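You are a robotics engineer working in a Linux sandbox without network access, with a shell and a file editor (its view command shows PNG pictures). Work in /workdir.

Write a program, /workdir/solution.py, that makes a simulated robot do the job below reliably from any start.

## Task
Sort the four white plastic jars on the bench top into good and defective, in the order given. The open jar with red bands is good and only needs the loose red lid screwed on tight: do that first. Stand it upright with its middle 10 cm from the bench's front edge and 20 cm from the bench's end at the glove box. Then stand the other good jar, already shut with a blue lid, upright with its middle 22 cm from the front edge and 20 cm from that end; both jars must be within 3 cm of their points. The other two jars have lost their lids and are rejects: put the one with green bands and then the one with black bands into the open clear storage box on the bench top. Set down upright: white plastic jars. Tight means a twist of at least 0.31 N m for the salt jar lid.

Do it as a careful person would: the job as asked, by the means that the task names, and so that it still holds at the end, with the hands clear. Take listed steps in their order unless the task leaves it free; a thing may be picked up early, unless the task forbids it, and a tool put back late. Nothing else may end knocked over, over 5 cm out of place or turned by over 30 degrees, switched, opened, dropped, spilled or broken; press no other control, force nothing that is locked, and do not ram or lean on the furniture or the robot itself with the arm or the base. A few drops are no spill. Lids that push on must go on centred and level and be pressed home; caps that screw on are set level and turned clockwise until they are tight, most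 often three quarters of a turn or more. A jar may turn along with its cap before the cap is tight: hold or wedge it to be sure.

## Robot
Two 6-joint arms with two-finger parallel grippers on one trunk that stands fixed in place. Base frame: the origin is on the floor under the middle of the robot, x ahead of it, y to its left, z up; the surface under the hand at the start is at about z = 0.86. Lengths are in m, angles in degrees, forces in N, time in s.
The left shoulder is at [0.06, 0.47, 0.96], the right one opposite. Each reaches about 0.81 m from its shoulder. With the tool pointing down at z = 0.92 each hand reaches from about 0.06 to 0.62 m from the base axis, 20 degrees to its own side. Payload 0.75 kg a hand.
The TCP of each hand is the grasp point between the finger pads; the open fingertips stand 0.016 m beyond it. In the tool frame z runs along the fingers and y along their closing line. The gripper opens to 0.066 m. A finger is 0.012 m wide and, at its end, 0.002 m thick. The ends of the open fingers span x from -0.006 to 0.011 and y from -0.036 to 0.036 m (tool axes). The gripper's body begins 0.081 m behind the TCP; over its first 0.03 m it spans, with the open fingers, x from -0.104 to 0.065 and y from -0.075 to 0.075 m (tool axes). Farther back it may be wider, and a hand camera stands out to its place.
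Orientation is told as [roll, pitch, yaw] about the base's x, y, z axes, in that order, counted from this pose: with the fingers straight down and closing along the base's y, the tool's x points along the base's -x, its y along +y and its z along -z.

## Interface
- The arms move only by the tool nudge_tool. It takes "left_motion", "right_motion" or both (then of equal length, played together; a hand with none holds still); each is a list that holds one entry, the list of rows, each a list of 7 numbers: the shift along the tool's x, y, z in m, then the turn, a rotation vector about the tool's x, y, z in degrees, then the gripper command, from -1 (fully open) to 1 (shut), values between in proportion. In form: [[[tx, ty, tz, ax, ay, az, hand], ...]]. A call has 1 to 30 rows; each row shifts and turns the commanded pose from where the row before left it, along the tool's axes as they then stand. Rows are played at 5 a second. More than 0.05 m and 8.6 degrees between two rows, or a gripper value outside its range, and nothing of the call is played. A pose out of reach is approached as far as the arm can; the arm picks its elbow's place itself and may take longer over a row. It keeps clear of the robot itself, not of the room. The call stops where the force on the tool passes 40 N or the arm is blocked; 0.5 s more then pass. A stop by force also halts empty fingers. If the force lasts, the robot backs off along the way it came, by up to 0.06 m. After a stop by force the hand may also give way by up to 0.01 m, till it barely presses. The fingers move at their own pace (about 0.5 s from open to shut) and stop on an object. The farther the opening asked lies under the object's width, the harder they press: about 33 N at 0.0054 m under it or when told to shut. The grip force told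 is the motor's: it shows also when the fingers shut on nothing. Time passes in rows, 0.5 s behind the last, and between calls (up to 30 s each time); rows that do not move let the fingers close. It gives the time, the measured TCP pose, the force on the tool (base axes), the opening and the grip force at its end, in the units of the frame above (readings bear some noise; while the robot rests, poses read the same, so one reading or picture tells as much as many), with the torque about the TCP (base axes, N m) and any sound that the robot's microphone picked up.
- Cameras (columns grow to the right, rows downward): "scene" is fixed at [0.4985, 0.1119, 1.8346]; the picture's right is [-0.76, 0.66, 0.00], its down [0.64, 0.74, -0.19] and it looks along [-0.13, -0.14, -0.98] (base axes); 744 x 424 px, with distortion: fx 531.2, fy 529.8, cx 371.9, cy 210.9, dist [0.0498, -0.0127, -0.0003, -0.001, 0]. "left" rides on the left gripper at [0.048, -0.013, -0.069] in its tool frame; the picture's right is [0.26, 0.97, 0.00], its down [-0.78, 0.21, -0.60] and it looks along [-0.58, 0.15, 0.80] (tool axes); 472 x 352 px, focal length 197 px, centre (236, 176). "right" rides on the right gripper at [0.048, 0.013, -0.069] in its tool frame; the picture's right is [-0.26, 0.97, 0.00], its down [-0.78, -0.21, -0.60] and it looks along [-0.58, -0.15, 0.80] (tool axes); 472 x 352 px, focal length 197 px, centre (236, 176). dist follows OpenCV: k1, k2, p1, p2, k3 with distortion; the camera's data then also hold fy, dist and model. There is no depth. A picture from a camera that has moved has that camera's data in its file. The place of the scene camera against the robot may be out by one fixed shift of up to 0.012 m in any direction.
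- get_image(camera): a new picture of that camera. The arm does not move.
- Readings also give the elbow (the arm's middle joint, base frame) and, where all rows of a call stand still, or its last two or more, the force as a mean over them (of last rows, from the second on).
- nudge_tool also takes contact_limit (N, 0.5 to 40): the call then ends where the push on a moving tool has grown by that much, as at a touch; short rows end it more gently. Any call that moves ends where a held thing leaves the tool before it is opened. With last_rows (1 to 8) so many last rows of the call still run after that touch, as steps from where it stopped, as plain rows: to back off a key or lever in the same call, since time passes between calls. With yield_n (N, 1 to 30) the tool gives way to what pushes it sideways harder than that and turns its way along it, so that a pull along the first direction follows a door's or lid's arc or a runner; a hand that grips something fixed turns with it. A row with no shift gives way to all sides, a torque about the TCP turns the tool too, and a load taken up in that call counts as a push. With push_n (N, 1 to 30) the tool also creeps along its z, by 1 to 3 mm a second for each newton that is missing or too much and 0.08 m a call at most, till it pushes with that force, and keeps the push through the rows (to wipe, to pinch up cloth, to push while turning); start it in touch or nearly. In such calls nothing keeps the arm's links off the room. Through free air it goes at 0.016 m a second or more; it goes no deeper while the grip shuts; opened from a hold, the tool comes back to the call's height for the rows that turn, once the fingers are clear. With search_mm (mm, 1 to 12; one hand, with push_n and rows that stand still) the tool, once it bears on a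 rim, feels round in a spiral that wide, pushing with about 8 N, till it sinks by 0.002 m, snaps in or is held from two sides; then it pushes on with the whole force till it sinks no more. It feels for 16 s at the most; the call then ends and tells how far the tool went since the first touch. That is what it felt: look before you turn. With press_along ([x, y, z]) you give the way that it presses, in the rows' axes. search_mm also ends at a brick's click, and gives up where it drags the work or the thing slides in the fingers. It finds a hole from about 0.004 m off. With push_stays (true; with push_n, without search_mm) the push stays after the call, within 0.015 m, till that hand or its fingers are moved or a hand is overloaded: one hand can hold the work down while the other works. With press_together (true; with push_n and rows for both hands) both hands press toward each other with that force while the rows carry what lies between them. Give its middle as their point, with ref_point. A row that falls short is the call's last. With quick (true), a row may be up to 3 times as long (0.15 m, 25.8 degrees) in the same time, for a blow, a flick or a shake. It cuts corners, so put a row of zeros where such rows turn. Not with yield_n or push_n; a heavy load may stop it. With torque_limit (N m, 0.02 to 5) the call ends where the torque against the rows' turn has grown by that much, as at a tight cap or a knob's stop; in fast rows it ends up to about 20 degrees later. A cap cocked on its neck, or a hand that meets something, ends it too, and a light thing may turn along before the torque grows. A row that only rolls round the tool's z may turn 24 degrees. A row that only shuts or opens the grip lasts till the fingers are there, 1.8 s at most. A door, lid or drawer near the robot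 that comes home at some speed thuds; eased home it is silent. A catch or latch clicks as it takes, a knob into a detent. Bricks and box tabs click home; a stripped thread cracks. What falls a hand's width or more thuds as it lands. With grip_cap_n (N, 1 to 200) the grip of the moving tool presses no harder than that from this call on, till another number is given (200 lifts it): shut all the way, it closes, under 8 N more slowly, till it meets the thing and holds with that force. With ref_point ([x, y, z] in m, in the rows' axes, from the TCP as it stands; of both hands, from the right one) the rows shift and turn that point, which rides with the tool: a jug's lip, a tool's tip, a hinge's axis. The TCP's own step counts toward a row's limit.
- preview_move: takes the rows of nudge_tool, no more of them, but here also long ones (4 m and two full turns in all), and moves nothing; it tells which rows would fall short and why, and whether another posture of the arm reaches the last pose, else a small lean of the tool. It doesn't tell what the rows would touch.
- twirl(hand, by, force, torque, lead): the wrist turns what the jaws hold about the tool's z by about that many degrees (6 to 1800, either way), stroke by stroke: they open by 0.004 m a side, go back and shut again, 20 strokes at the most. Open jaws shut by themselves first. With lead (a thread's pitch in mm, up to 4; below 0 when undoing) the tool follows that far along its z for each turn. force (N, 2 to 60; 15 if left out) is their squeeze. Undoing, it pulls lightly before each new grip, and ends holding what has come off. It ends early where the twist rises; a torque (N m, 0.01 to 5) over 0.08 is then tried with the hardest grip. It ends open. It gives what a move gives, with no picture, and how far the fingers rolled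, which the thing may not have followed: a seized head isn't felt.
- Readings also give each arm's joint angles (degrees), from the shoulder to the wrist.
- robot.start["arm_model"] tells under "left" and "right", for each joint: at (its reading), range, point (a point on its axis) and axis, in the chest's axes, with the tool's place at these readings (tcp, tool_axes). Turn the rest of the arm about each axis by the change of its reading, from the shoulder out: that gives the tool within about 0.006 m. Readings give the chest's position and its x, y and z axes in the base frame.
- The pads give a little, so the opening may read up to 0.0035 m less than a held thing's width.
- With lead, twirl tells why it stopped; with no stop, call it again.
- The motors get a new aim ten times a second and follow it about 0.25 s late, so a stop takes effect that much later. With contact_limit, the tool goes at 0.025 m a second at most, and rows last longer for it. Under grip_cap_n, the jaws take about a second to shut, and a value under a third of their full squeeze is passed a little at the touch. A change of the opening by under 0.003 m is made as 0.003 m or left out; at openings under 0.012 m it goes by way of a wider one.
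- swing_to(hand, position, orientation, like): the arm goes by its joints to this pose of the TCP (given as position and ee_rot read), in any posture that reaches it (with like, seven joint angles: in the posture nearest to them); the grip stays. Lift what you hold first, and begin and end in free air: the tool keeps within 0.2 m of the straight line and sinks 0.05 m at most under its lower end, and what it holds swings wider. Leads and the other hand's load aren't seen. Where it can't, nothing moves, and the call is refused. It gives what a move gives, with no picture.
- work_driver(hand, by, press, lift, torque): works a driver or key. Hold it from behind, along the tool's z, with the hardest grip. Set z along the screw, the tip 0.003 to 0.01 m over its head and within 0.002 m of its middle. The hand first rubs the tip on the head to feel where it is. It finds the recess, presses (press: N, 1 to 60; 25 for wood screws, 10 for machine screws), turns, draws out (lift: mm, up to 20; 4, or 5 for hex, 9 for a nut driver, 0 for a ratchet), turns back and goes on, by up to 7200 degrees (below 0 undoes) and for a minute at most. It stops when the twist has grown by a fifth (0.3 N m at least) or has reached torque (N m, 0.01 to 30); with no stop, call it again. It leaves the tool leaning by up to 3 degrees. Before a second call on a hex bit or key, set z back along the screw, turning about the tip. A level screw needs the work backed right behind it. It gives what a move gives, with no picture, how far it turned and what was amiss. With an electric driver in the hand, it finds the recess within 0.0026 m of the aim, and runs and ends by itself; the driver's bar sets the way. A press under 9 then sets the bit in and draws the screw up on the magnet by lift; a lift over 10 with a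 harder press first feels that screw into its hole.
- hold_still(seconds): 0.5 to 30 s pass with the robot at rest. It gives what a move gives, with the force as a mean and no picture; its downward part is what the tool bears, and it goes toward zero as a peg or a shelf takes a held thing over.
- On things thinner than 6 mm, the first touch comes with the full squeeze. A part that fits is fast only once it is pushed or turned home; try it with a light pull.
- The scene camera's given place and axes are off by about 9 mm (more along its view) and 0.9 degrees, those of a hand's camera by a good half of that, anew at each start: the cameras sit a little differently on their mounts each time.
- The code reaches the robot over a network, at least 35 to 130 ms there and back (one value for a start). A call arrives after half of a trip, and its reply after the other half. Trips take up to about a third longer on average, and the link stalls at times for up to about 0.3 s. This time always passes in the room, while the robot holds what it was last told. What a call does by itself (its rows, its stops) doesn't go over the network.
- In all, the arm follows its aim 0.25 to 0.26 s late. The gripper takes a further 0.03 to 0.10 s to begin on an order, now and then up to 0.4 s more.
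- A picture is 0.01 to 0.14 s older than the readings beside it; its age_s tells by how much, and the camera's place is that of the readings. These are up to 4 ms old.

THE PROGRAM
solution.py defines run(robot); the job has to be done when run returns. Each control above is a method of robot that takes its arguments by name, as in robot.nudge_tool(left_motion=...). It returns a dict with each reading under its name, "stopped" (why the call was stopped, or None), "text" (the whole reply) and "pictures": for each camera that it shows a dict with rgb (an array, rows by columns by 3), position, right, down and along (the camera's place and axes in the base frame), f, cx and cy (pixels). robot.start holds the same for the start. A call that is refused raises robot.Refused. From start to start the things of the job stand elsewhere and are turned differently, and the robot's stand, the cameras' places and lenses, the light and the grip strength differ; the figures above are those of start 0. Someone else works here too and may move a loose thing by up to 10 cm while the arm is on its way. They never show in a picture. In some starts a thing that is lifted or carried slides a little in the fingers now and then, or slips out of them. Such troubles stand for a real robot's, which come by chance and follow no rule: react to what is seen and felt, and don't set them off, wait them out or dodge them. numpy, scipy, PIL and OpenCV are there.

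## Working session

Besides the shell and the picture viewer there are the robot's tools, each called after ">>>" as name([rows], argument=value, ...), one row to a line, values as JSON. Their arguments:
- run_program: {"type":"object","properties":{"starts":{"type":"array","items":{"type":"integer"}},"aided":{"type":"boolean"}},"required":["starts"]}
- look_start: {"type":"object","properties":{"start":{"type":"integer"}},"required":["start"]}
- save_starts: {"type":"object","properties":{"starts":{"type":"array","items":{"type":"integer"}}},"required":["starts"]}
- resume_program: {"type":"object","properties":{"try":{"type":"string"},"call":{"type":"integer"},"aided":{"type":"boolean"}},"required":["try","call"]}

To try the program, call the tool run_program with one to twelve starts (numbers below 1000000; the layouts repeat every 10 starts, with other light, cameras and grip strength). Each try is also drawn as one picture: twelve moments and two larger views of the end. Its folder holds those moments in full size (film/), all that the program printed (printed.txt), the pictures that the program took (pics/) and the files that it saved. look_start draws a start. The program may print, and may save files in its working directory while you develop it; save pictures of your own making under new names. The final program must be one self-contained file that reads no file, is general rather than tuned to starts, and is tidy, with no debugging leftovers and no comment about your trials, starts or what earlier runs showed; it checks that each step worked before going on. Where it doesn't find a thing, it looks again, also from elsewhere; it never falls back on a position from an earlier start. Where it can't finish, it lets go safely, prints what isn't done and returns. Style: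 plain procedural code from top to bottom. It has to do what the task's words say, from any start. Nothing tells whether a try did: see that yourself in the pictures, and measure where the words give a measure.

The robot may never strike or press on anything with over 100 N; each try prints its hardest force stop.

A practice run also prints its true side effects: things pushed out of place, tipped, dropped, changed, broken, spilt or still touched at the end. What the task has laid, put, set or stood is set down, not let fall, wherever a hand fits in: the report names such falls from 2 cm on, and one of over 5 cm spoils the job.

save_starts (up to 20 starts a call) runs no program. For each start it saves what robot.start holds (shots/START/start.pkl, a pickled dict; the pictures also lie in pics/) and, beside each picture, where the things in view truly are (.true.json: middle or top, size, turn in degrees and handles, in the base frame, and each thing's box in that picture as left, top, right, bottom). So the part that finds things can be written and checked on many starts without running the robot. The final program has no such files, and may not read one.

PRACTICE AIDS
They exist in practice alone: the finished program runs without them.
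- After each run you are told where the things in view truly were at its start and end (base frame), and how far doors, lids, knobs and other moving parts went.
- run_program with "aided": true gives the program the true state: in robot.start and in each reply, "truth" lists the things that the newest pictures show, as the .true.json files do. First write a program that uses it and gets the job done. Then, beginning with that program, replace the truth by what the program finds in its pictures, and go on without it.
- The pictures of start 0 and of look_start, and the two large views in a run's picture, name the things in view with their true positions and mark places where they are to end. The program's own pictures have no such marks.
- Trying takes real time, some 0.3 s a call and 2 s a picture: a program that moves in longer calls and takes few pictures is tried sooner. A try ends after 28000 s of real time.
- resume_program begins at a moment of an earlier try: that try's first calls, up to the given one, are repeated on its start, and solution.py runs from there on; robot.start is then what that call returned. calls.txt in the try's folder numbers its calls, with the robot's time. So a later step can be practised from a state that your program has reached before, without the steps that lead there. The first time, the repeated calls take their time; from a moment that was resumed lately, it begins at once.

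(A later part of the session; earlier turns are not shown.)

```bash
cd /workdir; cat src/e_state.py src/f_move.py src/g_survey.py
```

```text
# ---------------------------------------------------------------- readings and pictures

# How large an arm's errors may be, in the order of arm_errors.
ARM_SPREAD = np.r_[np.array([1.2, 0.7, 0.7, 3.5, 2.5, 2.5]) * DEG, 0.007, 0.007, 0.004,
                   np.array([0.5, 0.5, 0.01]) * DEG, [0.0045] * 3, [0.4 * DEG] * 3]


def note_readings(world, reply):
    for hand in HANDS:
        axes = Rotation.from_euler("xyz", reply[hand + "_ee_rot"], degrees=True).as_matrix() @ FINGERS_DOWN
        guess = np.array(reply[hand + "_joint angles"])[REAL_JOINTS] * DEG * SENSE[hand]
        world["q"][hand] = joints_near(np.array(reply[hand + "_position"]) - world["shoulder"][hand], axes, guess)
        world["opening"][hand] = reply[hand + "_opening"]
    world["reply"] = reply


def new_world(robot):
    """All that the program knows, as it stands at the start."""
    start = robot.start
    world = {
        "robot": robot, "at rest": True,
        # The estimate: its unknowns, their priors, which of them belong to what, and the edges measured so far.
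        "x": np.zeros(0), "prior": np.zeros(0), "spread": np.zeros(0), "slot": {}, "seen": [], "fingers seen": [],
        # For each arm: its build, its readings, and what it is aimed at and has been ordered.
        "shoulder": {}, "limits": {}, "mount": {}, "q": {}, "opening": {},
        "aim": {}, "order": {}, "lean": {}, "trim": {}, "grip": dict.fromkeys(HANDS, -1.0),
        # The bench and the job: lids by their height on the jar, boxed jars with their own and the box's place.
        "corner": None, "box view": None, "last seen": {}, "held": None,
        "lids": {"blue": LID_SHUT}, "screwed": 0.0, "boxed": {}}
    for camera, picture in start["pictures"].items():
        axes = Rotation.from_matrix(np.c_[picture["right"], picture["down"], picture["along"]]).as_matrix()
        world["mount"][camera] = np.array(picture["position"], float), axes
    add_unknowns(world, "scene", np.zeros(6), [0.01] * 3 + [0.012] * 3)
    add_unknowns(world, "fingers", np.zeros(6), [1e-5] * 6)
    for hand in HANDS:
        model = start["arm_model"][hand]
        world["shoulder"][hand] = np.array(start["chest position"]) + model["point"][1]
        world["limits"][hand] = np.array(model["range"])[REAL_JOINTS] * DEG
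        add_unknowns(world, hand, np.zeros(18), ARM_SPREAD)
    note_readings(world, start)
    for hand in HANDS:
        tcp, axes = tool_now(world, hand)
        place, camera_axes = world["mount"][hand]
        world["mount"][hand] = (place - tcp) @ axes, axes.T @ camera_axes
        start_afresh(world, hand)
    return world


def call(world, control, **arguments):
    """Runs one of the robot's controls and notes its readings. Returns why it was stopped or refused, or None."""
    try:
        reply = getattr(world["robot"], control)(**arguments)
    except world["robot"].Refused as refusal:
        return f"refused: {refusal}"
    note_readings(world, reply)
    world["at rest"] = control == "hold_still"
    if world["held"] and world["opening"][world["held"]["hand"]] < 0.035:
        name = world["held"]["name"]
        world["last seen"][name], world["held"] = held_pose(world)[0], None
        print(f"{TITLES[name].capitalize()} has slipped out of the fingers.")
        raise Lost(name)
    return reply["stopped"]


def look(world, camera):
    """A new view. Pictures trail the readings, so the arms come to rest first."""
    if not world["at rest"]:
        call(world, "hold_still", seconds=0.5)
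    view = make_view(world, camera, world["robot"].get_image(camera=camera)["pictures"][camera])
    if world["held"]:
        see_held(world, view)
    return view


# ---------------------------------------------------------------- moving the arms

def softness(q):
    """How far the soft joints sag from their order, and how far friction holds them back when they move."""
    reach = length(forward(q)[2][:2])
    return (np.array([0, 3.0 * reach, 0.4, 0, 0.15, 0]) * DEG,
            np.array([0.15, 0.5 + 1.2 * reach, 0.45, 0.22, 0.2, 0.18]) * DEG)


def start_afresh(world, hand):
    """Takes the arm's order to be the one that holds it where it is."""
    q = world["q"][hand]
    world["aim"][hand], world["order"][hand] = q.copy(), q - softness(q)[0]
    world["lean"][hand], world["trim"][hand] = np.zeros(6), np.zeros(6)


def send(world, hand, orders, **options):
    """Plays joint orders as rows. Returns why the robot stopped, or None."""
    rows = []
    for order in orders:
        tcps, frames = forward(np.array([world["order"][hand], order]))[:2]
        parts = int(max(length(tcps[1] - tcps[0]) / 0.045, length(to_vector(frames[0].T @ frames[1])) / (8 * DEG))) + 1
        tcps, frames = forward(np.linspace(world["order"][hand], order, parts + 1))[:2]
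        for k in range(parts):
            shift, swing = (tcps[k + 1] - tcps[k]) @ frames[k], to_vector(frames[k].T @ frames[k + 1])
            rows.append(np.r_[shift, swing / DEG, world["grip"][hand]].tolist())
        world["order"][hand] = order
    for first in range(0, len(rows), 30):
        stopped = call(world, "nudge_tool", **{hand + "_motion": [rows[first:first + 30]]}, **options)
        if stopped:
            start_afresh(world, hand)
            return stopped
    return None


def follow(world, hand, path, **options):
    """Moves through the joint vectors of the path, making up for sag and friction."""
    orders = []
    for q in path:
        world["lean"][hand] = np.clip(world["lean"][hand] + (q - world["aim"][hand]) / (0.12 * DEG), -1, 1)
        world["aim"][hand] = q
        sag, friction = softness(q)
        orders.append(q - sag + world["lean"][hand] * friction + world["trim"][hand])
    return send(world, hand, orders, **options)


def settle(world, hand, within=0.001, tries=8):
    """Corrects joint by joint until the tool rests where it was aimed. Returns why the robot stopped, or None."""
    goal = world["aim"][hand]
    for attempt in range(tries):
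        tcps, frames = forward(np.array([goal, world["q"][hand]]))[:2]
        miss = max(length((tcps[1] - tcps[0]) * [1, 1, 0.6]), length(to_vector(frames[0].T @ frames[1])) / 10)
        if miss < within * (1 + attempt / 10):
            break
        error = goal - world["q"][hand]
        error *= np.abs(error) * [0.5, 0.3, 0.4, 0.2, 0.2, 0.06] > within * 0.35
        sag, friction = softness(goal)
        lean = np.where(error != 0, np.sign(error), world["lean"][hand])
        world["trim"][hand] += error - 0.25 * (lean - world["lean"][hand]) * friction
        world["lean"][hand] = lean
        stopped = send(world, hand, [goal - sag + lean * friction + world["trim"][hand]] * 2)
        if stopped:
            return stopped
    return None


def relax(world, hand):
    """Orders the joints to the middle of their play, or they would creep on. Returns why the robot stopped, or None."""
    world["lean"][hand] = np.zeros(6)
    return follow(world, hand, [world["aim"][hand]])


def line(world, hand, tcp, axes, step=0.015):
    """The joint vectors along the straight way from where the hand is aimed to the pose."""
    start, frame = true_tool(world, hand, world["aim"][hand])[:2]
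    swing = to_vector(axes @ frame.T)
    shares = np.linspace(0, 1, int(max(length(tcp - start) / step, length(swing) / (step * 4))) + 2)[1:, None]
    bend = np.sign(world["aim"][hand][4])
    return true_joints(world, hand, start + shares * (tcp - start), from_vector(shares * swing) @ frame, bend)


def slide(world, hand, tcp, axes, step=0.015, **options):
    """Moves the tool straight to the pose. Returns why the robot stopped, or None."""
    path = line(world, hand, tcp, axes, step)
    if not np.isfinite(path).all() or np.abs(np.diff(np.r_[[world["aim"][hand]], path], axis=0)).max() > 30 * DEG:
        return "the way is out of reach"
    return follow(world, hand, path, **options)


def set_grip(world, hand, opening, **options):
    world["grip"][hand] = float(np.clip(1 - 2 * opening / FULL_OPENING, -1, 1))
    return send(world, hand, [world["order"][hand]] * 3, **options)


def joint_line(start, end):
    return np.linspace(start, end, int(np.abs(end - start).max() / (2.5 * DEG)) + 2)


def free_way(world, hand, goal):
    """Joint vectors to go through, straight from one to the next, that keep the empty hand clear of everything."""
    start = world["q"][hand]
    ends = clearance(world, hand, [start, goal])
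    random = np.random.default_rng(0)

    def clear(a, b):
        path = joint_line(a, b)
        tcps = true_tool(world, hand, path)[0]
        near = [np.minimum(0.035, min(gap, 0.02) - 0.003 + 0.15 * length(tcps - true_tool(world, hand, end)[0]))
                for gap, end in zip(ends, (start, goal))]
        return (clearance(world, hand, path) >= np.minimum(*near)).all()

    if clear(start, goal):
        return [goal]
    trees = [[(start, [])], [(goal, [])]]
    for attempt in range(500):
        grow, rest = trees[attempt % 2], trees[1 - attempt % 2]
        base, way = grow[random.integers(len(grow))] if attempt > 60 else grow[0]
        node = base + random.random() * 0.7 * (rest[0][0] - base) + np.array([0, -10, -4, 0, 0, 0]) * DEG
        node = node + random.normal(size=6) * np.array([8, 10, 12, 12, 15, 20]) * DEG * (0.7 + attempt / 200)
        if clearance(world, hand, [node])[0] < 0.015 or not clear(base, node):
            continue
        grow.append((node, way + [node]))
        for meeting, tail in sorted(rest, key=lambda entry: length(entry[0] - node))[:3]:
            if clear(node, meeting):
                vias = way + [node] + tail[::-1]
                return (vias if attempt % 2 == 0 else vias[::-1]) + [goal]
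    raise Trouble(f"no free way for the {hand} hand")


def travel(world, hand, goal):
    """Brings the empty hand to the joint vector by a free way."""
    for via in free_way(world, hand, goal):
        start = world["q"][hand]
        sweep = (np.abs(via - start) * [1, 1, 1, 0.5, 0.7, 0.4]).max()
        for q in np.linspace(start, via, int(sweep / (35 * DEG)) + 2)[1:]:
            order = q - softness(q)[0]
            tcp, axes = forward(order)[:2]
            angles = Rotation.from_matrix(axes @ FINGERS_DOWN).as_euler("xyz", degrees=True)
            stopped = call(world, "swing_to", hand=hand, position=(tcp + world["shoulder"][hand]).tolist(),
                           orientation=angles.tolist(), like=np.insert(order * SENSE[hand] / DEG, 2, 0).tolist())
            start_afresh(world, hand)
            if stopped:
                raise Trouble(f"the {hand} hand was stopped on its way: {stopped}")
            world["aim"][hand], world["order"][hand] = q, order
            world["lean"][hand] = np.clip((q - start) / (2 * DEG), -1, 1)


def home(hand):
    """The joint vector with the hand beside its shoulder, out of the other's way and out of the scene camera's view."""
    return np.array([65 * SENSE[hand][0], -18, 100, 0, 98, 0]) * DEG


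def park(world, hand):
    if np.abs(world["q"][hand] - home(hand)).max() > 5 * DEG:
        travel(world, hand, home(hand))


# ---------------------------------------------------------------- the survey

STRAIGHT_AHEAD = (0.45, 0.0, BENCH_Z)


def viewpoints(world, hand, target, again):
    """Joint vectors high over the bench's front from which the hand's camera sees the target,
    and the left one the bench's end. When looking again they face other ways."""
    side = np.sign(world["shoulder"][hand][1])
    for reach, waist, height, tilt, aside in ((0.38, 58, 0.29, 0, 15), (0.45, 48, 0.21, -5, -20),
                                              (0.50, 68, 0.22, 18, 20), (0.35, 40, 0.25, 12, -5)):
        tcp = np.r_[world["shoulder"][hand][:2] + reach * turn(2, -side * waist * DEG)[:2, 0], BENCH_Z + height]
        heading = np.arctan2(target[1] - tcp[1], target[0] + 0.05 - tcp[0])
        heading += side * (-20 - aside if again else aside) * DEG
        choices = true_joints(world, hand, tcp, aim((tilt + np.arange(0, 30, 5)) * DEG, heading), 1)
        yield from choices[clearance(world, hand, choices) > 0.04][:1]
    if hand == "left":
        for place, heading in (((0.24, 0.28, 0.3), 40), ((0.30, 0.36, 0.27), 15))[:1 + again]:
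            yield true_joints(world, hand, np.array(place) + BENCH_Z * UP, aim(0, heading * DEG), 1)


def see_fingers(world, view):
    """Measures, once for each hand, how its camera sits against its fingertips."""
    if view["camera"] not in world["fingers seen"]:
        if take_in(world, dict(view, frame=np.eye(3)), ["fingers"])["fingers"] > 0.5:
            world["fingers seen"].append(view["camera"])
            hide_robot(world, view)


def glimpse(world, view, name, least):
    """Searches one view for the thing, and notes its rough place if it stands out with at least that score."""
    place, score = search(world, [view], name)
    if score > least:
        note_place(world, name, place, 0.015)


def locate(world, views, name):
    """Fits the thing at up to three of its likeliest places and keeps the best, if two views bear it out."""
    world["slot"].pop(name, None)
    tried, best, chosen = [], 0.6, {}
    while len(tried) < 3 and best < 0.75:
        place, score = search(world, views, name, besides=tried)
        if score < 0.35:
            break
        tried.append(place)
        candidate = dict(world, slot=dict(world["slot"]), seen=list(world["seen"]))
        note_place(candidate, name, place, 0.005)
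        share = sorted([0] + [take_in(candidate, view, [name]).get(name, 0) for view in views[::-1]])[-2]
        if share > best:
            best, chosen = share, candidate
    world.update(chosen)


def move_contents(world):
    """Moves the places of the jars in the box along with it."""
    new = spot_of(world, "box")
    for name, (place, old) in world["boxed"].items():
        swing = turn(2, wrap(2 * (new[2] - old[2])) / 2)[:2, :2]
        note_place(world, name, new[:2] + swing @ (place[:2] - old[:2]))


def survey(world, names, again=False):
    """Looks over the bench for the named things and the bench's corner, with the scene camera and each empty hand."""
    hands = [hand for hand in HANDS if not world["held"] or world["held"]["hand"] != hand]
    for hand in hands:
        park(world, hand)
    for name in names:
        forget(world, name)
    bright = [name for name in ("lid", "blue", "salt", "green") if name in names]
    views = [look(world, "scene")]
    for name in bright:
        glimpse(world, views[0], name, 0.72)
    take_in(world, views[0], things(world))
    hints = [world["last seen"][name] for name in names if name in world["last seen"]]
    middle = np.mean(hints or [place_of(world, name) for name in things(world)] or [STRAIGHT_AHEAD], axis=0)
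    sightings = []
    for hand in hands:
        for q in viewpoints(world, hand, middle, again):
            travel(world, hand, q)
            views.append(look(world, hand))
            see_fingers(world, views[-1])
            for name in bright if len(things(world)) < 2 else ():
                if name not in things(world):
                    glimpse(world, views[-1], name, 0.8)
            sightings.append(take_in(world, views[-1], things(world)))
        park(world, hand)
    if world["corner"] is None:
        corner, score = find_corner(world, views)
        world["corner"] = corner if score > 0.3 else None
    for name in names:
        if sum(shares.get(name, 0) > 0.6 for shares in sightings) < 2:
            locate(world, views, name)
    if "box" in names and "box" in things(world):
        world["box view"] = views[0]
        move_contents(world)
    unseen = [name for name in names if name not in things(world)]
    if (unseen or world["corner"] is None) and not again:
        survey(world, unseen, True)


def watch_box(world):
    """The scene camera alone hardly finds the clear box, but it shows when the box's outline has gone from its place.
    The box is then looked for anew; if in vain, its old place is still kept clear of."""
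    view, earlier = look(world, "scene"), world["box view"]
    for edge in outlines(world, view, ["box"]):
        before, now = (contrast(each, "box", edge["pixels"], edge["normals"], 1.5) for each in (earlier, view))
        clear = (before > 0.3) & in_sight(earlier, edge["pixels"])
        if clear.sum() > 15 and np.mean(now[clear] < 0.4 * before[clear]) > 0.35:
            survey(world, ["box"])
            if "box" not in things(world):
                world["slot"]["box"], world["box view"] = edge["slot"], view
                raise Lost("box")


def see_held(world, view):
    """Checks how the held thing sits in the fingers, if the view is that hand's, and marks the pixels that it covers.
    A measured seat is given up only for one that fits clearly better."""
    held = world["held"]
    if view["camera"] == held["hand"]:
        name, before = held["name"], world["slot"]["held"]
        close = dict(view, frame=held["frame"], pivot=held["height"])
        still = shares_found(measure(close, outlines(world, close, [name]), 2)).get(name, 0) * held["measured"]
        if still < 0.75:
            slid = np.r_[world["x"][before[:3]] - 0.002 * UP, 0, 0, 0]
            add_unknowns(world, "held", slid, [0.002, 0.0007, 0.004, DEG, 1.8 * DEG, 1e-5])
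            least = max(0.7, still + 0.2)
            if take_in(world, close, [name], least).get(name, 0) > least:
                held["measured"] = True
            else:
                world["slot"]["held"] = before
    foot, axes = held_pose(world)
    corners = np.concatenate([points for points, _ in solids(world, held["name"], 24)])
    cover(view["hidden"], project(view, camera_pose(world, view), foot + 1.05 * corners @ axes.T)[0])


def follow_up(world, views, name):
    """Looks around the old place of a thing that does not fit the first view.
    Returns whether that view shows where it is after all."""
    old, before = spot_of(world, name), world["slot"][name]
    place, score = search(world, views, name, old)
    stayed = suitability(world, views, name, old[None])[0]
    moved = length(place[:2] - old[:2]) > 0.015 and score > stayed + 0.2
    for view in views if score > 0.55 else ():
        if moved or view["camera"] != "scene":
            note_place(world, name, place, 0.006)
            if take_in(world, view, [name], 0.7).get(name, 0) > 0.7:
                if name == "box":
                    move_contents(world)
                return view is views[0]
    world["slot"][name] = before
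    return not moved and max(stayed, suitability(world, views[:1], name, old[None])[0]) > 0.6


def inspect(world, camera, wanted=None):
    """Takes a picture, brings the estimate up to date and follows things that have been moved.
    The wanted thing is measured afresh; returns whether it was seen."""
    views = [look(world, camera)]
    if wanted:
        gripped = not world["held"] and max(world["grip"].values()) > 0
        note_place(world, wanted, spot_of(world, wanted), 0.003, gripped)
    shares = take_in(world, views[0], things(world))
    seen = shares.get(wanted, 0) > 0.5
    for name in things(world):
        if name not in world["boxed"] and shares.get(name, name != wanted) <= 0.5:
            if camera != "scene" and len(views) == 1:
                views.append(look(world, "scene"))
            seen |= follow_up(world, views, name) and name == wanted
    if wanted in world["boxed"] and not seen:
        place, score = search(world, views[:1], wanted, spot_of(world, wanted))
        seen = score > 0.55 and length(place[:2] - place_of(world, wanted)[:2]) < 0.025
    return seen
```

```bash
cd /workdir; cat src/c_vis.py
```

```text
# ---------------------------------------------------------------- the estimate

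def add_unknowns(world, name, value, spread):
    """Gives the name a fresh set of unknowns; what was measured under its earlier set stays as it is."""
    count = len(world["x"])
    world["slot"][name] = np.arange(count, count + len(value))
    world["x"] = np.r_[world["x"], value]
    world["prior"] = np.r_[world["prior"], value]
    world["spread"] = np.r_[world["spread"], spread]


def in_box(world, places, margin=0.0):
    if "box" not in world["slot"]:
        return np.zeros(np.shape(places)[:-1], bool)
    origin, axes = pose_in(world, world["slot"]["box"])
    return (np.abs((places[..., :2] - origin[:2]) @ axes[:2, :2]) < np.array(BOX[:2]) + margin).all(axis=-1)


def standing_at(world, place):
    """The foot of a thing that stands at the place (x, y), on the bench or in the box."""
    return np.r_[place[:2], BENCH_Z + BOX_FLOOR * in_box(world, place)]


def note_place(world, name, place, spread=0.01, gripped=False):
    """Notes a thing as standing upright near the place (x, y), the box with its yaw as a third number.
    A gripped jar may lean a little."""
    if name == "box":
        pose, play = [place[0], place[1], BENCH_Z, 0, 0, place[2]], np.array([0, 0, 0, 6 * spread])
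    else:
        pose, play = np.r_[standing_at(world, place), 0, 0, 0], gripped * np.array([0.001, 0.03, 0.03, 0])
    add_unknowns(world, name, pose, np.r_[spread, spread, play + 1e-5])


def forget(world, name):
    """Gives up the thing's place, but for a hint where to point the cameras."""
    if name in world["slot"]:
        world["last seen"][name] = place_of(world, name)
        del world["slot"][name]


def pose_in(world, slot):
    return world["x"][slot[:3]], from_vector(world["x"][slot[3:]])


def place_of(world, name):
    return world["x"][world["slot"][name][:3]]


def spot_of(world, name):
    """The thing's x, y and yaw."""
    return world["x"][world["slot"][name][[0, 1, 5]]]


def things(world):
    return [name for name in JARS + ("lid", "box") if name in world["slot"]]


def camera_pose(world, view, errors=None):
    """The view's camera in the base frame.
    A view that has a frame is told from the TCP instead, with that frame as the tool's axes."""
    camera = view["camera"]
    errors = world["x"][world["slot"][camera]] if errors is None else errors
    place, axes = world["mount"][camera]
    place, axes = place + errors[..., -6:-3], from_vector(errors[..., -3:]) @ axes
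    if camera == "scene":
        return place, axes
    tcp, tool = (0, view["frame"]) if "frame" in view else true_tool(world, camera, view["q"], errors)[:2]
    return tcp + apply(tool, place), tool @ axes


def project(view, pose, points):
    """Pixels and depths of the points."""
    local = (points - pose[0]) @ pose[1]
    depth = local[..., 2]
    x, y = local[..., 0] / np.maximum(depth, 1e-3), local[..., 1] / np.maximum(depth, 1e-3)
    if view["dist"] is not None:
        k1, k2, p1, p2, k3 = view["dist"]
        r2 = np.minimum(x * x + y * y, 1.5)
        gain = 1 + r2 * (k1 + r2 * (k2 + r2 * k3))
        x, y = x * gain + 2 * p1 * x * y + p2 * (r2 + 2 * x * x), y * gain + p1 * (r2 + 2 * y * y) + 2 * p2 * x * y
    return np.stack([x, y], axis=-1) * view["focal"] + view["centre"], depth


def linearise(world, view, edges):
    """Pixels of the edges' model points, the unknowns that they hang on, and their slopes by those unknowns
    and by a small shift and turn of the camera."""
    own = world["slot"][view["camera"]]
    places, frames = camera_pose(world, view, world["x"][own] + 1e-5 * np.eye(len(own) + 1, len(own), -1))
    chain = np.c_[places[1:] - places[0], to_vector(frames[1:] @ frames[0].T)].T / 1e-5
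    pose = places[0], frames[0]
    unknowns = np.concatenate([own] + [edge["slot"] for edge in edges])
    pixels, by_unknown, by_camera = [], [], []
    for number, edge in enumerate(edges):
        origin, axes = pose_in(world, edge["slot"])
        arms = edge["points"] @ axes.T
        local = (origin + arms - pose[0]) @ pose[1]
        across = pose[1].T[:2] - (local[:, :2] / local[:, 2:])[..., None] * pose[1][:, 2]
        by_point = across * view["focal"][:, None] / local[:, 2, None, None]
        camera = -np.concatenate([by_point, np.cross((origin + arms - pose[0])[:, None], by_point)], axis=2)
        slope = np.zeros((len(arms), 2, len(unknowns)))
        slope[..., :len(own)] = camera @ chain
        first = len(own) + 6 * number
        slope[..., first:first + 6] = np.concatenate([by_point, np.cross(arms[:, None], by_point)], axis=2)
        pixels.append(project(view, pose, origin + arms)[0])
        by_unknown.append(slope)
        by_camera.append(camera)
    return np.concatenate(pixels), unknowns, np.concatenate(by_unknown), np.concatenate(by_camera)


def evidence(world, view, edges, tolerance=0.6):
    """What the edges measured in one view say about the unknowns, as a matrix and vector of normal equations."""
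    matrix, vector = np.zeros((len(world["x"]),) * 2), np.zeros(len(world["x"]))
    if not edges:
        return matrix, vector
    pixels, unknowns, slope, by_camera = linearise(world, view, edges)
    normals, found, trust = (np.concatenate([edge[key] for edge in edges]) for key in ("normals", "found", "trust"))
    miss = ((found - pixels) * normals).sum(axis=1)
    rows = (normals[..., None] * np.concatenate([slope, by_camera], axis=2)).sum(axis=1)
    weight = trust / (1 + (miss / tolerance) ** 2)
    full, side = rows.T @ (rows * weight[:, None]), rows.T @ (weight * miss)
    wobble = np.r_[[3e-4] * 3, [1e-3] * 3] * (0.3 if "frame" in view or view["camera"] == "scene" else 1)
    share = full[:-6, -6:] @ np.linalg.inv(full[-6:, -6:] + np.diag(wobble ** -2))
    np.add.at(matrix, np.ix_(unknowns, unknowns), full[:-6, :-6] - share @ full[-6:, :-6])
    np.add.at(vector, unknowns, side[:-6] - share @ side[-6:])
    return matrix, vector


def knowledge(world):
    """The normal equations of the priors and of all views taken in so far."""
    matrix, vector = np.diag(world["spread"] ** -2), (world["prior"] - world["x"]) / world["spread"] ** 2
    for view, edges in world["seen"]:
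        more = evidence(world, view, edges)
        matrix, vector = matrix + more[0], vector + more[1]
    return matrix, vector


# ---------------------------------------------------------------- outlines in pictures

def make_view(world, camera, picture):
    """A picture with its camera's data and the colour channels that the things stand out in."""
    rgb = np.asarray(picture["rgb"], np.float32)
    red, green, blue = rgb[..., 0], rgb[..., 1], rgb[..., 2]
    total = red + green + blue + 30
    white = np.log(total)
    groove = cv2.morphologyEx(white, cv2.MORPH_BLACKHAT, np.ones((5, 5) if camera == "scene" else (9, 9)))
    colour = (rgb.max(axis=2) - rgb.min(axis=2)) / total
    cool = 6 * (blue - (red + green) / 2) / total
    view = {"camera": camera, "dist": picture.get("dist"), "size": np.array(white.shape[::-1]),
            "focal": np.array([picture["f"], picture.get("fy", picture["f"])]),
            "centre": np.array([picture["cx"], picture["cy"]]) - 0.5,
            "channels": {"white": white, "collar": white, "bench": cool, "box": 0.6 * white - 1.2 * cool,
                         "dark": -np.log(np.minimum(total, 360) + 45),
                         "red": np.maximum(red - np.maximum(green, blue), 0) / 80,
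                         "blue": np.maximum(blue - red, 0) / 80,
                         "green": np.maximum(green - np.maximum(red, blue), 0) / 30,
                         "black": 2 * groove * np.clip(1.5 - 12 * colour, 0, 1)},
            "hidden": np.pad(np.zeros(np.array(white.shape) - 8, np.uint8), 4, constant_values=1)}
    if camera != "scene":
        place, axes = world["mount"][camera]
        tool = Rotation.from_matrix(np.c_[picture["right"], picture["down"], picture["along"]]).as_matrix() @ axes.T
        tcp = picture["position"] - tool @ place
        view["q"] = joints_near(tcp - world["shoulder"][camera], tool, world["q"][camera])
        view["opening"] = world["opening"][camera]
    hide_robot(world, view)
    mark_pale(world, view)
    return view


def cover(mask, pixels):
    cv2.fillConvexPoly(mask, cv2.convexHull(np.clip(pixels, -2000, 2000).astype(np.int32)), 1)


def mark_pale(world, view):
    """Marks where the background may be brighter than a white jar: the box, and what lies beyond the bench."""
    pose = camera_pose(world, view)
    pixels = np.stack(np.meshgrid(*map(np.arange, view["size"])), axis=-1)
    rays = ((pixels - view["centre"]) / view["focal"]) @ pose[1].T[:2] + pose[1][:, 2]
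    view["pale"] = (-rays[..., 2] < 0.3 * length(rays[..., :2])).astype(np.uint8)
    if "box" in world["slot"]:
        origin, axes = pose_in(world, world["slot"]["box"])
        pixels, depths = project(view, pose, origin + solids(world, "box")[0][0] @ axes.T)
        if (depths > 0.01).sum() > 2:
            cover(view["pale"], pixels[depths > 0.01])


def fingertips(opening):
    return FINGERTIPS + np.array([1, -1])[:, None, None] * np.array([0, opening / 2, 0])


def hide_robot(world, view):
    """Marks the pixels that the arms and the camera's own fingers cover."""
    pose = camera_pose(world, view)
    for hand in HANDS:
        centres, radii = arm_spheres(world, hand, world["q"][hand], world["opening"][hand])
        if hand == view["camera"]:
            centres, radii = centres[FINGER_ROOTS], radii[FINGER_ROOTS]
        pixels, depths = project(view, pose, centres)
        for pixel, depth, radius in zip(pixels, depths, radii):
            if depth > 0.03 and length(pixel - view["centre"]) < 600:
                size = int(view["focal"][0] * radius / depth) + 2
                cv2.circle(view["hidden"], (int(pixel[0]), int(pixel[1])), size, 1, -1)
    if view["camera"] != "scene":
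        mount = camera_pose(world, dict(view, frame=np.eye(3)))
        for tip in fingertips(view["opening"]):
            a, b, c, d = project(view, mount, tip)[0]
            a, d = b + 900 * (a - b) / length(a - b), c + 900 * (d - c) / length(d - c)
            corners = np.array([a, b, c, d]).astype(np.int32)
            cv2.fillPoly(view["hidden"], [corners], 1)
            cv2.polylines(view["hidden"], [corners], False, 1, 7)


def sample(image, pixels):
    return map_coordinates(image, [pixels[..., 1], pixels[..., 0]], order=1, mode="nearest")


def pixel_index(view, pixels):
    columns, rows = (np.clip(pixels[..., k] + 0.5, 0, view["size"][k] - 1).astype(np.int32) for k in (0, 1))
    return rows * int(view["size"][0]) + columns


def in_sight(view, pixels):
    return view["hidden"].take(pixel_index(view, pixels)) == 0


def lathe(profile, count, lift=0.0):
    angles = np.arange(count) * 2 * np.pi / count
    return np.concatenate([np.c_[r * np.cos(angles), r * np.sin(angles), np.full(count, z + lift)] for r, z in profile])


def solids(world, name, count=72):
    """A thing as convex parts: their corner points and the channel that shows their outline."""
    if name == "box":
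        corner = lathe([(0.012, 0)], count // 3)
        rim = corner + np.sign(corner + 1e-9) * [BOX[0] - 0.012, BOX[1] - 0.012, 0]
        return [(np.r_[rim * 0.985, rim + BOX[2] * UP], "box")]
    if name == "lid":
        return [(lathe(LID, count), "red")]
    if name in world["lids"]:
        return [(lathe(BODY, count), "white"), (lathe(LID, count, world["lids"][name]), COLOURS[name])]
    return [(lathe(BODY, count), "white"), (lathe(NECK, count), "white"), (lathe(COLLAR, count), None)]


def outward(pixels, middle):
    along = np.gradient(pixels, axis=0)
    normals = np.c_[along[:, 1], -along[:, 0]] / (length(along)[:, None] + 1e-9)
    return normals * np.sign(((pixels - middle) * normals).sum())


def finger_edges(world, view):
    pose, edges = camera_pose(world, view), []
    stretches = np.linspace(0, 0.9, 16), np.linspace(0.25, 0.75, 6), np.linspace(0.1, 1, 16)
    for tip in fingertips(view["opening"]):
        middle = project(view, pose, tip.mean(axis=0))[0]
        for start, end, shares in zip(tip, tip[1:], stretches):
            points = start + shares[:, None] * (end - start)
            pixels = project(view, pose, points)[0]
            edges.append({"name": "fingers", "slot": world["slot"]["fingers"], "channel": "dark", "depth": 1.0,
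                          "points": points, "pixels": pixels, "normals": outward(pixels, middle)})
    return edges


def collar_edges(view, pose, origin, axes):
    """The upper and the lower edge of the near half of an open jar's dark collar, if it is wide enough to show them."""
    toward = (pose[0] - origin) @ axes
    ways = turn(2, np.arctan2(toward[1], toward[0]) + np.linspace(-70, 70, 20) * DEG)[..., 0]
    points = np.array([NECK[0][0] * ways + COLLAR[1][1] * UP, COLLAR[0][0] * ways + COLLAR[0][1] * UP])
    pixels = project(view, pose, origin + points @ axes.T)[0]
    if length(pixels[1, 10] - pixels[0, 10]) < 2.4:
        return []
    middle = project(view, pose, origin + 0.09 * axes[:, 2])[0]
    return [{"channel": "collar", "points": points[k], "pixels": pixels[k],
             "normals": sign * outward(pixels[k], middle)} for k, sign in enumerate((1, -1))]


def outlines(world, view, names):
    """Points along the things' visible edges, as the estimate expects them in this view."""
    if names == ["fingers"]:
        return finger_edges(world, view)
    pose, parts, collars = camera_pose(world, view), [], []
    pivot = view.get("pivot", 0) * UP
    for name in (names if "frame" in view else things(world)):
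        slot = world["slot"]["held" if "frame" in view else name]
        origin, axes = pose_in(world, slot)
        origin = origin - axes @ pivot
        for corners, channel in solids(world, name):
            pixels, depths = project(view, pose, origin + corners @ axes.T)
            if depths.min() < 0.02:
                continue
            loop = cv2.convexHull(pixels.astype(np.float32), returnPoints=False)[:, 0]
            loop = np.r_[loop, loop[0]]
            way = np.r_[0, np.cumsum(length(np.diff(pixels[loop], axis=0)))]
            stops = np.linspace(0, way[-1], int(np.clip(way[-1] / 2.5, 12, 140)), endpoint=False)
            points = np.stack([np.interp(stops, way, corners[loop, k]) for k in range(3)], axis=1)
            pixels = project(view, pose, origin + points @ axes.T)[0]
            parts.append({"name": name, "slot": slot, "channel": channel, "points": points, "pixels": pixels,
                          "normals": outward(pixels, pixels.mean(axis=0)), "depth": depths.mean()})
            if channel is None:
                collars += [dict(parts[-1], **edge) for edge in collar_edges(view, pose, origin, axes)]
    edges = []
    for part in parts + collars:
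        if part["name"] not in names or part["channel"] is None:
            continue
        keep = in_sight(view, part["pixels"])
        on_top = part["channel"] in ("collar", "red", "blue")
        if on_top and part["name"] in world["lids"]:
            keep &= part["points"][:, 2] > world["lids"][part["name"]] + 0.0003
        for other in parts:
            if other["name"] == part["name"]:
                hides = other is not part and not on_top
            elif other["name"] == "box" and part["channel"] == "collar":
                hides = False
            else:
                hides = other["depth"] < part["depth"] or not (on_top or other["name"] in ("box", "lid"))
            if hides:
                keep &= ((part["pixels"][:, None] - other["pixels"]) * other["normals"]).sum(axis=2).max(axis=1) > 1.5
        if keep.any():
            edges.append(dict(part, points=part["points"][keep] - pivot, pixels=part["pixels"][keep],
                              normals=part["normals"][keep]))
    return edges


def either_way(view, channel, pixels, drop):
    """Before a pale background, a white outline may also be a step up."""
    if channel != "white":
        return drop
    return np.maximum(drop, -0.7 * drop, where=view["pale"].take(pixel_index(view, pixels)) > 0, out=drop)


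def measure(view, edges, reach):
    """Looks across each outline point, up to reach pixels either way, for the step from thing to background."""
    steps = np.arange(-reach - 1, reach + 1.01, 0.5)
    middles = (steps[:-3] + steps[3:]) / 2
    for edge in edges:
        lines = edge["pixels"][:, None] + edge["normals"][:, None] * steps[:, None]
        sideways = (edge["normals"][:, ::-1] * [-1, 1])[:, None]
        values = sum(sample(view["channels"][edge["channel"]], lines + k * sideways) for k in (-1, 0, 1)) / 3
        drop = either_way(view, edge["channel"], edge["pixels"][:, None], values[:, :-3] - values[:, 3:])
        best = np.clip((drop * np.exp(-0.35 * (middles / reach) ** 2)).argmax(axis=1), 1, len(middles) - 2)
        before, peak, after = (drop[np.arange(len(best)), best + k] for k in (-1, 0, 1))
        bend = np.minimum(before - 2 * peak + after, -1e-6)
        offset = middles[best] + 0.5 * np.clip(0.5 * (before - after) / bend, -1, 1)
        edge["found"] = edge["pixels"] + edge["normals"] * offset[:, None]
        edge["trust"] = np.clip(peak / 0.15, 0, 1) * (0.3 if edge["name"] == "box" else 1)
        slack = 1.5 if edge["name"] == "box" else np.clip(0.0006 * view["focal"][0] / edge["depth"], 0.9, 1.5)
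        edge["good"] = (np.abs(offset) < slack) & (peak > 0.06)
    return edges


def contrast(view, channel, pixels, normals, blur):
    """How clearly the channel falls outward at the pixels, from -0.5 to 1."""
    if (channel, blur) not in view["channels"]:
        smooth = cv2.GaussianBlur(view["channels"][channel], (0, 0), blur)
        view["channels"][channel, blur] = [np.pad(slope[1:-1, 1:-1], 1) * blur for slope in np.gradient(smooth)]
    down, right = (slope.take(pixel_index(view, pixels)) for slope in view["channels"][channel, blur])
    drop = (right * normals[..., 0] + down * normals[..., 1]) / -0.08
    return np.clip(either_way(view, channel, pixels, drop), -0.5, 1)


def rough_fit(world, view, names, covariance):
    """Tries many draws from the estimate's uncertainty and moves the estimate to the one that suits the view best."""
    edges = outlines(world, view, names)
    if not edges:
        return
    pixels, unknowns, slope, _ = linearise(world, view, edges)
    root = np.linalg.cholesky(covariance)
    shifts = slope.reshape(-1, len(unknowns)) @ root[unknowns]
    basis, sizes, ways = np.linalg.svd(shifts / np.sqrt(len(pixels)), full_matrices=False)
    loose = sizes > 0.7
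    if not loose.any():
        return
    shifts = (basis[:, loose] * sizes[loose] * np.sqrt(len(pixels))).T
    ends = np.cumsum([0] + [len(edge["points"]) for edge in edges])
    random = np.random.default_rng(0)
    best = np.zeros((1, loose.sum()))
    for width, blur in ((None, 4), (6, 4), (3, 2), (1.5, 2)):
        scatter = 1.3 if width is None else np.minimum(width / sizes[loose], 0.8)
        parents = best[random.integers(len(best), size=2500)]
        draws = np.r_[best, parents + scatter * random.normal(size=parents.shape)]
        moved = pixels + (draws @ shifts).reshape(len(draws), -1, 2)
        score = -0.004 * (draws ** 2).sum(axis=1)
        for edge, a, b in zip(edges, ends, ends[1:]):
            weight = (3 if edge["channel"] == "collar" else 1) / len(pixels)
            score += weight * contrast(view, edge["channel"], moved[:, a:b], edge["normals"], blur).sum(axis=1)
        best = draws[np.argsort(-score)[:12]]
    world["x"] = world["x"] + root @ ways[loose].T @ best[0]


def shares_found(edges):
    """For each thing that is enough in sight, the share of its outline, or of its collar, that was found."""
    groups, shares = {}, {}
    for edge in edges:
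        groups.setdefault((edge["name"], edge["channel"] == "collar"), []).extend(edge["good"])
    for (name, collar), good in groups.items():
        if len(good) >= 20:
            shares[name] = max(shares.get(name, 0), np.mean(good) ** (1 + collar))
    return shares


def take_in(world, view, names, least=0.5):
    """Fits the named things to the view and returns the shares of them that were found.
    The edges of those with more than the least share stay in the estimate."""
    matrix, vector = knowledge(world)
    start = world["x"].copy()
    shares, trusted = {}, list(names)
    for _ in range(2):
        rough_fit(world, view, trusted, np.linalg.inv(matrix))
        for reach in (6, 4, 3, 2, 2):
            edges = measure(view, outlines(world, view, trusted), reach)
            for _ in range(2):
                more = evidence(world, view, edges, reach / 3)
                pull = vector + more[1] - matrix @ (world["x"] - start)
                world["x"] = world["x"] + np.linalg.solve(matrix + more[0], pull)
        edges = measure(view, outlines(world, view, trusted), 2)
        shares.update(shares_found(edges))
        fitting = [name for name in trusted if shares.get(name, 0) > least]
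        if fitting and not any(name in shares and name not in fitting for name in trusted):
            bare = {key: value for key, value in view.items() if key not in ("channels", "hidden", "pale")}
            world["seen"].append((bare, [edge for edge in edges if edge["name"] in fitting]))
            return shares
        world["x"], trusted = start.copy(), fitting
        if not trusted:
            break
    return shares


# ---------------------------------------------------------------- searching for things

def likeness(world, view, name, places):
    """For an array of places (x, y, yaw): how well the thing would fit the view there, and its share in sight."""
    pose = camera_pose(world, view)
    origins = np.c_[places[:, :2], BENCH_Z + BOX_FLOOR * (name != "box") * in_box(world, places)][:, None]
    parts = solids(world, name, 18)
    corners = np.concatenate([points for points, channel in parts if channel == parts[0][1]])
    pixels, depths = project(view, pose, origins + corners @ np.swapaxes(turn(2, places[:, 2]), 1, 2))
    ways = lathe([(1, 0)], 20)[:, :2]
    hull = np.take_along_axis(pixels, (pixels @ ways.T).argmax(axis=1)[..., None], axis=1)
    sides = np.roll(hull, -1, axis=1) - hull
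    weights = length(sides)[..., None]
    normals = (sides[..., ::-1] * [1, -1] / (weights + 1e-9))[:, :, None]
    count = 8 if name == "box" else 2
    points = hull[:, :, None] + sides[:, :, None] * ((np.arange(count) + 0.5) / count)[:, None]
    weights = weights * in_sight(view, points) / (weights.sum(axis=1, keepdims=True) * count + 1e-9)
    weights = weights * (depths.min(axis=1) > 0.03)[:, None, None]
    blur = (1.5 if view["camera"] == "scene" else 2) * (2 if name == "box" else 1)
    score = (contrast(view, parts[0][1], points, normals, blur) * weights).sum(axis=(1, 2))
    sight = weights.sum(axis=(1, 2))
    if name != "box":
        ring = (0.015, 0.016) if name == "lid" else (0.015, 0.096) if name in world["lids"] else (0.0245, 0.077)
        marks = project(view, pose, origins + lathe([ring], 16))[0]
        colour = cv2.dilate(view["channels"][COLOURS[name]], np.ones((3, 3)))
        tint = np.clip(sample(colour, marks) / 0.5, 0, 1) * in_sight(view, marks)
        tint = np.sort(tint, axis=1)[:, 5 if ring[0] > 0.02 else 0:].mean(axis=1)
        score = np.sqrt(np.maximum(score, 0) * tint) * (depths.min(axis=1) > 0.03)
    return score, sight


def suitability(world, views, name, places):
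    score, sight = np.sum([likeness(world, view, name, places) for view in views], axis=0)
    return score / np.maximum(sight, 0.35 * len(views) + 0.45)


def from_corner(world, places):
    """The places counted from the bench's corner: away from the front edge, and toward the glove box."""
    return (places[..., :2] - world["corner"][:2]) @ turn(2, world["corner"][2])[:2, :2]


def to_base(world, offsets):
    return world["corner"][:2] + np.asarray(offsets) @ turn(2, world["corner"][2])[:2, :2].T


def search(world, views, name, near=None, besides=()):
    """The place (x, y, yaw) within the arms' reach where the thing suits the views best, and its score.
    The search can be kept near one place, and away from others."""
    step = 0.016 if name == "box" else 0.006
    yaws = np.arange(0, np.pi, 10 * DEG) if name == "box" else [0.0]
    places = np.stack(np.meshgrid(np.arange(0.2, 0.8, step), np.arange(-0.65, 0.6, step), yaws), axis=-1).reshape(-1, 3)
    keep = np.min([length(places[:, :2] - world["shoulder"][hand][:2]) for hand in HANDS], axis=0) < 0.83
    if world["corner"] is not None:
        depth, across = from_corner(world, places).T
        keep &= (depth > 0.01) & (depth < 0.5) & (across < 0)
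    if near is not None:
        keep &= length(places[:, :2] - near[:2]) < 0.13
    for other in besides:
        keep &= length(places[:, :2] - other[:2]) > 6 * step
    places = places[keep]
    inner, skip, twists = np.zeros((1, 3)), [name], np.zeros(1)
    if name == "box":
        inner = np.array([(x, y, 0) for x in (-0.05, 0, 0.05) for y in (-0.1, -0.05, 0, 0.05, 0.1)])
        skip, twists = [name, *world["boxed"]], np.linspace(-5, 5, 5)
    middles = np.c_[places[:, :2], np.full(len(places), BENCH_Z + 0.01)]
    probes = middles[:, None] + inner @ np.swapaxes(turn(2, places[:, 2]), 1, 2)
    places = places[room_gaps(world, probes, 0.012, skip).min(axis=1) > 0]
    if not len(places):
        return np.zeros(3), 0.0
    around = np.stack(np.meshgrid(np.linspace(-0.5, 0.5, 5), np.linspace(-0.5, 0.5, 5), twists), axis=-1).reshape(-1, 3)
    for step in (step, step / 3, step / 9):
        batches = np.array_split(places, len(places) // 4000 + 1)
        score = np.concatenate([suitability(world, views, name, batch) for batch in batches])
        best = places[np.argsort(-score)[:12]]
        places = (best[:, None] + step * around).reshape(-1, 3)
    return best[0], score.max()


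def edge_score(world, views, points, inward):
    """For arrays of lines on the bench top: how clearly bench lies on their inward side and floor on the other."""
    score = sight = 0
    for view in views:
        pose = camera_pose(world, view)
        lines = points - 0.02 * UP * (((points - pose[0]) * inward).sum(axis=-1, keepdims=True) > 0)
        inner, depths = project(view, pose, lines + 0.004 * inward)
        outer = project(view, pose, lines - 0.004 * inward)[0]
        seen = in_sight(view, inner) & in_sight(view, outer) & (depths > 0.05)
        tint = cv2.GaussianBlur(view["channels"]["bench"], (0, 0), 0.8)
        score = score + (np.clip((sample(tint, inner) - sample(tint, outer)) / 0.2, -1, 1) * seen).sum(axis=-1)
        sight = sight + seen.sum(axis=-1)
    return score / np.maximum(sight, 0.5 * points.shape[-2])


def find_corner(world, views):
    """The bench's corner at the glove box as (x, y, yaw), and the score of the less clear of its two edges."""
    fronts, yaws = (grid.ravel() for grid in np.meshgrid(np.arange(0.15, 0.55, 0.002), np.arange(-10, 10.1, 0.5) * DEG))
    frames = turn(2, yaws)
    origins = np.c_[fronts, np.zeros(len(fronts)), np.full(len(fronts), BENCH_Z)]
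    lines = origins[:, None] + np.linspace(-0.6, 0.4, 80)[:, None] * frames[:, None, :, 1]
    front_score = edge_score(world, views, lines, frames[:, None, :, 0])
    origin, frame = origins[front_score.argmax()], frames[front_score.argmax()]
    corners = origin + np.arange(0.1, 0.85, 0.002)[:, None] * frame[:, 1]
    lines = corners[:, None] + np.linspace(0.01, 0.28, 60)[:, None] * frame[:, 0]
    end_score = edge_score(world, views, lines, -frame[:, 1])
    return np.r_[corners[end_score.argmax(), :2], yaws[front_score.argmax()]], min(front_score.max(), end_score.max())
```

```bash
cd /workdir; cat dbg.py; cat chk.py; cat pm.py; ls runs | grep 021; cat runs/021_start418/printed.txt | head -30
```

```text
# ---- dev only
import pickle,time
np.set_printoptions(precision=1,suppress=True,linewidth=200,floatmode='fixed',sign=' ')
NAMES={'salt jar':'salt','salt jar lid':'lid','alumina jar':'blue','zirconia jar':'green','carbon black jar':'black','top storage box':'box'}
LOG=open('dbg.txt','w'); TRUTH={}; SHOTS=[]; FORCES=[]; DUMPS=[]
def say(*a): print(*a,file=LOG,flush=True)
def true_of(n): return '' if n not in TRUTH else 'TRUE %s yaw %.0f tilt %.1f'%(np.array(TRUTH[n]['centre'])*1e3,TRUTH[n]['yaw'],TRUTH[n]['tilt'])
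def look(world,camera):
    if not world['at rest']: call(world,'hold_still',seconds=0.5)
    r=world['robot'].get_image(camera=camera); p=r['pictures'][camera]; TRUTH.clear()
    for t in r.get('truth') or []:
        if t['name'] in NAMES: TRUTH[NAMES[t['name']]]=t
    view=make_view(world,camera,p); view['rgb']=p['rgb']; world['pic']=p
    if world['held']:
        snap=bare(world); see_held(world,view); h=world['held']
        if camera==h['hand']:
            foot,ax=held_pose(world); cl=dict(make_view(world,camera,p),frame=h['frame'],pivot=h['height']); now=shares_found(measure(cl,outlines(world,cl,[h['name']]),2)).get(h['name'],0)
            say('   held',h['name'],'%.2f'%now,world['x'][world['slot']['held']]*([1e3]*3+[1/DEG]*3),'open %.1f'%(world['opening'][camera]*1e3),'mid',(foot+ax[:,2]*(.008 if h['name']=='lid' else .0465))*1e3,'tilt %.1f'%(np.arccos(ax[2,2])/DEG),true_of(h['name']))
            if now<0.5: keep(snap,camera,'held')
    return view
def bare(world):
    w=dict(world); w.pop('robot'); w.pop('box view'); w['reply']={a:b for a,b in w['reply'].items() if a not in('truth','pictures')}; return pickle.dumps(w)
def keep(snap,camera,what):
    if len(DUMPS)<12: DUMPS.append(1); pickle.dump((snap,camera,what),open('f%03d.pkl'%len(SHOTS),'wb'))
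_take_in=take_in
def take_in(world,view,names,least=0.5):
    snap=bare(world) if world.get('wanted') in names and 'frame' not in view and len(names)>1 else None
    rgb=view.pop('rgb'); sh=_take_in(world,view,names,least); view['rgb']=rgb
    if world['corner'] is not None and names!=['fingers'] and (len(names)>1 or 'frame' in view or world['reply']['clock']>45):
        im=cv2.resize(rgb[:,:,::-1],None,fx=1.5,fy=1.5,interpolation=cv2.INTER_CUBIC)
        for e in measure(view,outlines(world,view,names),2):
            for p,g in zip(e['pixels'],e['good']): cv2.circle(im,tuple(((p+.5)*1.5-.5).round().astype(int).tolist()),1,(0,255,0) if g else (255,0,255),-1)
        SHOTS.append(1); cv2.imwrite('v%03d.jpg'%len(SHOTS),im); say('  v%03d'%len(SHOTS),'%.1fs'%world['reply']['clock'],view['camera'],'held' if 'frame' in view else '',{k:round(float(x),2) for k,x in sh.items()})
    if snap and sh.get(world['wanted'],0)<0.62: keep(snap,view['camera'],world['wanted'])
    return sh
_inspect=inspect
def inspect(world,camera,wanted=None):
    world['wanted']=wanted; p0=wanted and place_of(world,wanted); r=_inspect(world,camera,wanted); world['wanted']=None
    if wanted: say('   wanted',wanted,r,place_of(world,wanted)*1e3,'change',(place_of(world,wanted)-p0)*1e3,world['x'][world['slot'][wanted][3:5]]/DEG,true_of(wanted))
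    return r
_settle=settle
def settle(world,hand,within=0.001,tries=8):
    def err(): return (true_tool(world,hand,world['q'][hand])[0]-true_tool(world,hand,world['aim'][hand])[0])*1e3
    e0=err(); t0=world['reply']['clock']; m=_settle(world,hand,within,tries); say('  settle',hand,e0,'->',err(),'%.1fs'%(world['reply']['clock']-t0),(world['q'][hand]-world['aim'][hand])/DEG); return m
def state(world,tag):
    r=world['reply']; out=[tag,'%.1fs'%r['clock'],(r.get('stopped') or '')[:70]]
    for h in HANDS:
        if np.abs(world['q'][h]-home(h)).max()>6*DEG: out+=[h[0],tool_now(world,h)[0]*1e3,'q3 %.0f q6 %.0f'%(world['q'][h][2]/DEG,world['q'][h][5]/DEG),'F',np.array(r[h+'_force']),'T',np.array(r[h+'_ft_torque'])*100,'o %.1f g %.0f'%(r[h+'_opening']*1e3,r[h+'_grasp_force'])]
    say(*out)
def traced(f):
    def g(world,*a,**k):
        say('>',f.__name__,'%.1fs'%world['reply']['clock'],[x*1e3 if isinstance(x,np.ndarray) else x for x in a if not isinstance(x,(dict,list))] if f.__name__!='pick_up' else (a[0],a[1],round(TILTS[a[2][0]]/DEG),int(BENDS[a[2][1]]),round(HEADINGS[a[2][2]]/DEG)))
        try: return f(world,*a,**k)
        except Exception as e:
            state(world,'!! '+f.__name__+' '+repr(e)[:90])
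            if 'no way' in repr(e) or 'no free' in repr(e): keep(bare(world),None,'plan')
            raise
    return g
for n in 'pick_up put_down tighten survey free_hands back_off look_into_box seat_lid'.split(): globals()[n]=traced(globals()[n])
_search=search
def search(world,views,name,near=None,besides=()):
    r=_search(world,views,name,near,besides)
    if near is None and len(views)>1: say('   locate',name,'%.2f'%r[1],r[0][:2]*1e3)
    if near is not None: say('   search',name,'old %.2f new %.2f'%(suitability(world,views,name,near[None])[0],r[1]),near[:2]*1e3,r[0][:2]*1e3,'MOVED?' if length(near[:2]-r[0][:2])>.015 and r[1]>.55 else '')
    return r
_wb=watch_box
def watch_box(world):
    view,earlier=make_view(world,'scene',world['robot'].get_image(camera='scene')['pictures']['scene']),world['box view']
    if world['at rest'] or True:
        see_held(world,view)
        for edge in outlines(world,view,['box']):
            before,now=(contrast(each,'box',edge['pixels'],edge['normals'],1.5) for each in (earlier,view)); clear=(before>0.3)&in_sight(earlier,edge['pixels'])
            say('   faded %.2f of %d'%(np.mean(now[clear]<.4*before[clear]) if clear.any() else 0,clear.sum()))
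    return _wb(world)
_roll=roll
def roll(world,hand,angle,rows,**k):
    s=_roll(world,hand,angle,rows,**k); r=world['reply']; say('    roll',rows,'q6 %.0f'%(world['q'][hand][5]/DEG),tool_now(world,hand)[0]*1e3,'Tz %.2f open %.1f'%(r[hand+'_ft_torque'][2],r[hand+'_opening']*1e3),s); return s
_sink=sink
def sink(world,target,short):
    e0=(held_pose(world)[0]-target)*1e3; r=_sink(world,target,short); say('   sink',world['held']['name'],r,e0,'->',(held_pose(world)[0]-target)*1e3,'to',target*1e3); return r
_note=note_readings
def note_readings(world,r):
    _note(world,r); FORCES.extend((world['q'][h][2]/DEG,length(np.array(r[h+'_force']))) for h in HANDS)
    if r.get('stopped') and 'torque grew' not in r['stopped']: state(world,'STOP')
    for l in r.get('text','').split('\n'):
        if 'sound' in l or 'heard' in l: say('   SOUND',l)
_run=run
def run(robot):
    global new_world
    kept=[]; _nw=new_world
    def new_world(r): kept.append(_nw(r)); return kept[0]
    try: _run(robot)
    finally: say('END',{n:place_of(kept[0],n)*1e3 for n in things(kept[0])},'screwed %.0f'%(kept[0]['screwed']/DEG)); open('end.pkl','wb').write(bare(kept[0])); np.save('forces.npy',FORCES)
import sys,glob,re
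# chk.py RUN : compact digest of the debug logs
for d in sorted(glob.glob(f'runs/{sys.argv[1]}_start*')):
    t=open(d+'/dbg.txt').read()
    print(d[5:], 'pecks',t.count('sink lid False'),'picks',t.count('> pick_up'),'surveys',t.count('> survey'),'boxlooks',t.count('> look_into'),'unseen',len(re.findall(r'wanted \w+ False',t)),re.findall(r'screwed \d+',t),'Tz',re.findall(r'roll 1 .*Tz (\S+)',t)[-1:],'snd',re.findall(r'SOUND(.*)',t))
    for l in t.split('\n'):
        if l.startswith('!!'): print('     ',l[:110])
import cv2,numpy as np,sys
# pm.py RUNDIR name name ... (program's own pictures)
d='/workdir/runs/'+sys.argv[1]+'/pics/'
def g(n):
    i=cv2.imread(d+n+'.png'); i=i[:,88:656] if 'scene' in n else i[::-1,::-1]; i=cv2.resize(i,(472,352),interpolation=cv2.INTER_AREA); cv2.putText(i,n,(5,20),0,.6,(0,255,255),2); return i
ims=[g(n) for n in sys.argv[2:]]; k=3 if len(ims)!=4 else 2; ims+=[ims[0]*0]*(-len(ims)%k)
cv2.imwrite('/workdir/tmp/a.png',np.vstack([np.hstack(ims[i:i+k]) for i in range(0,len(ims),k)]))
021_start410
021_start411
021_start412
021_start413
021_start414
021_start415
021_start416
021_start417
021_start418
021_start419
Lost sight of the jar with red bands.
Lost sight of the jar with red bands.
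Lost sight of the jar with red bands.
Lost sight of the jar with red bands.
Lost sight of the jar with red bands.
Not done: screwing the red lid on tight; standing the jar with red bands on its point; standing the jar with the blue lid on its point; putting the jar with green bands into the box; putting the jar with black bands into the box.
```

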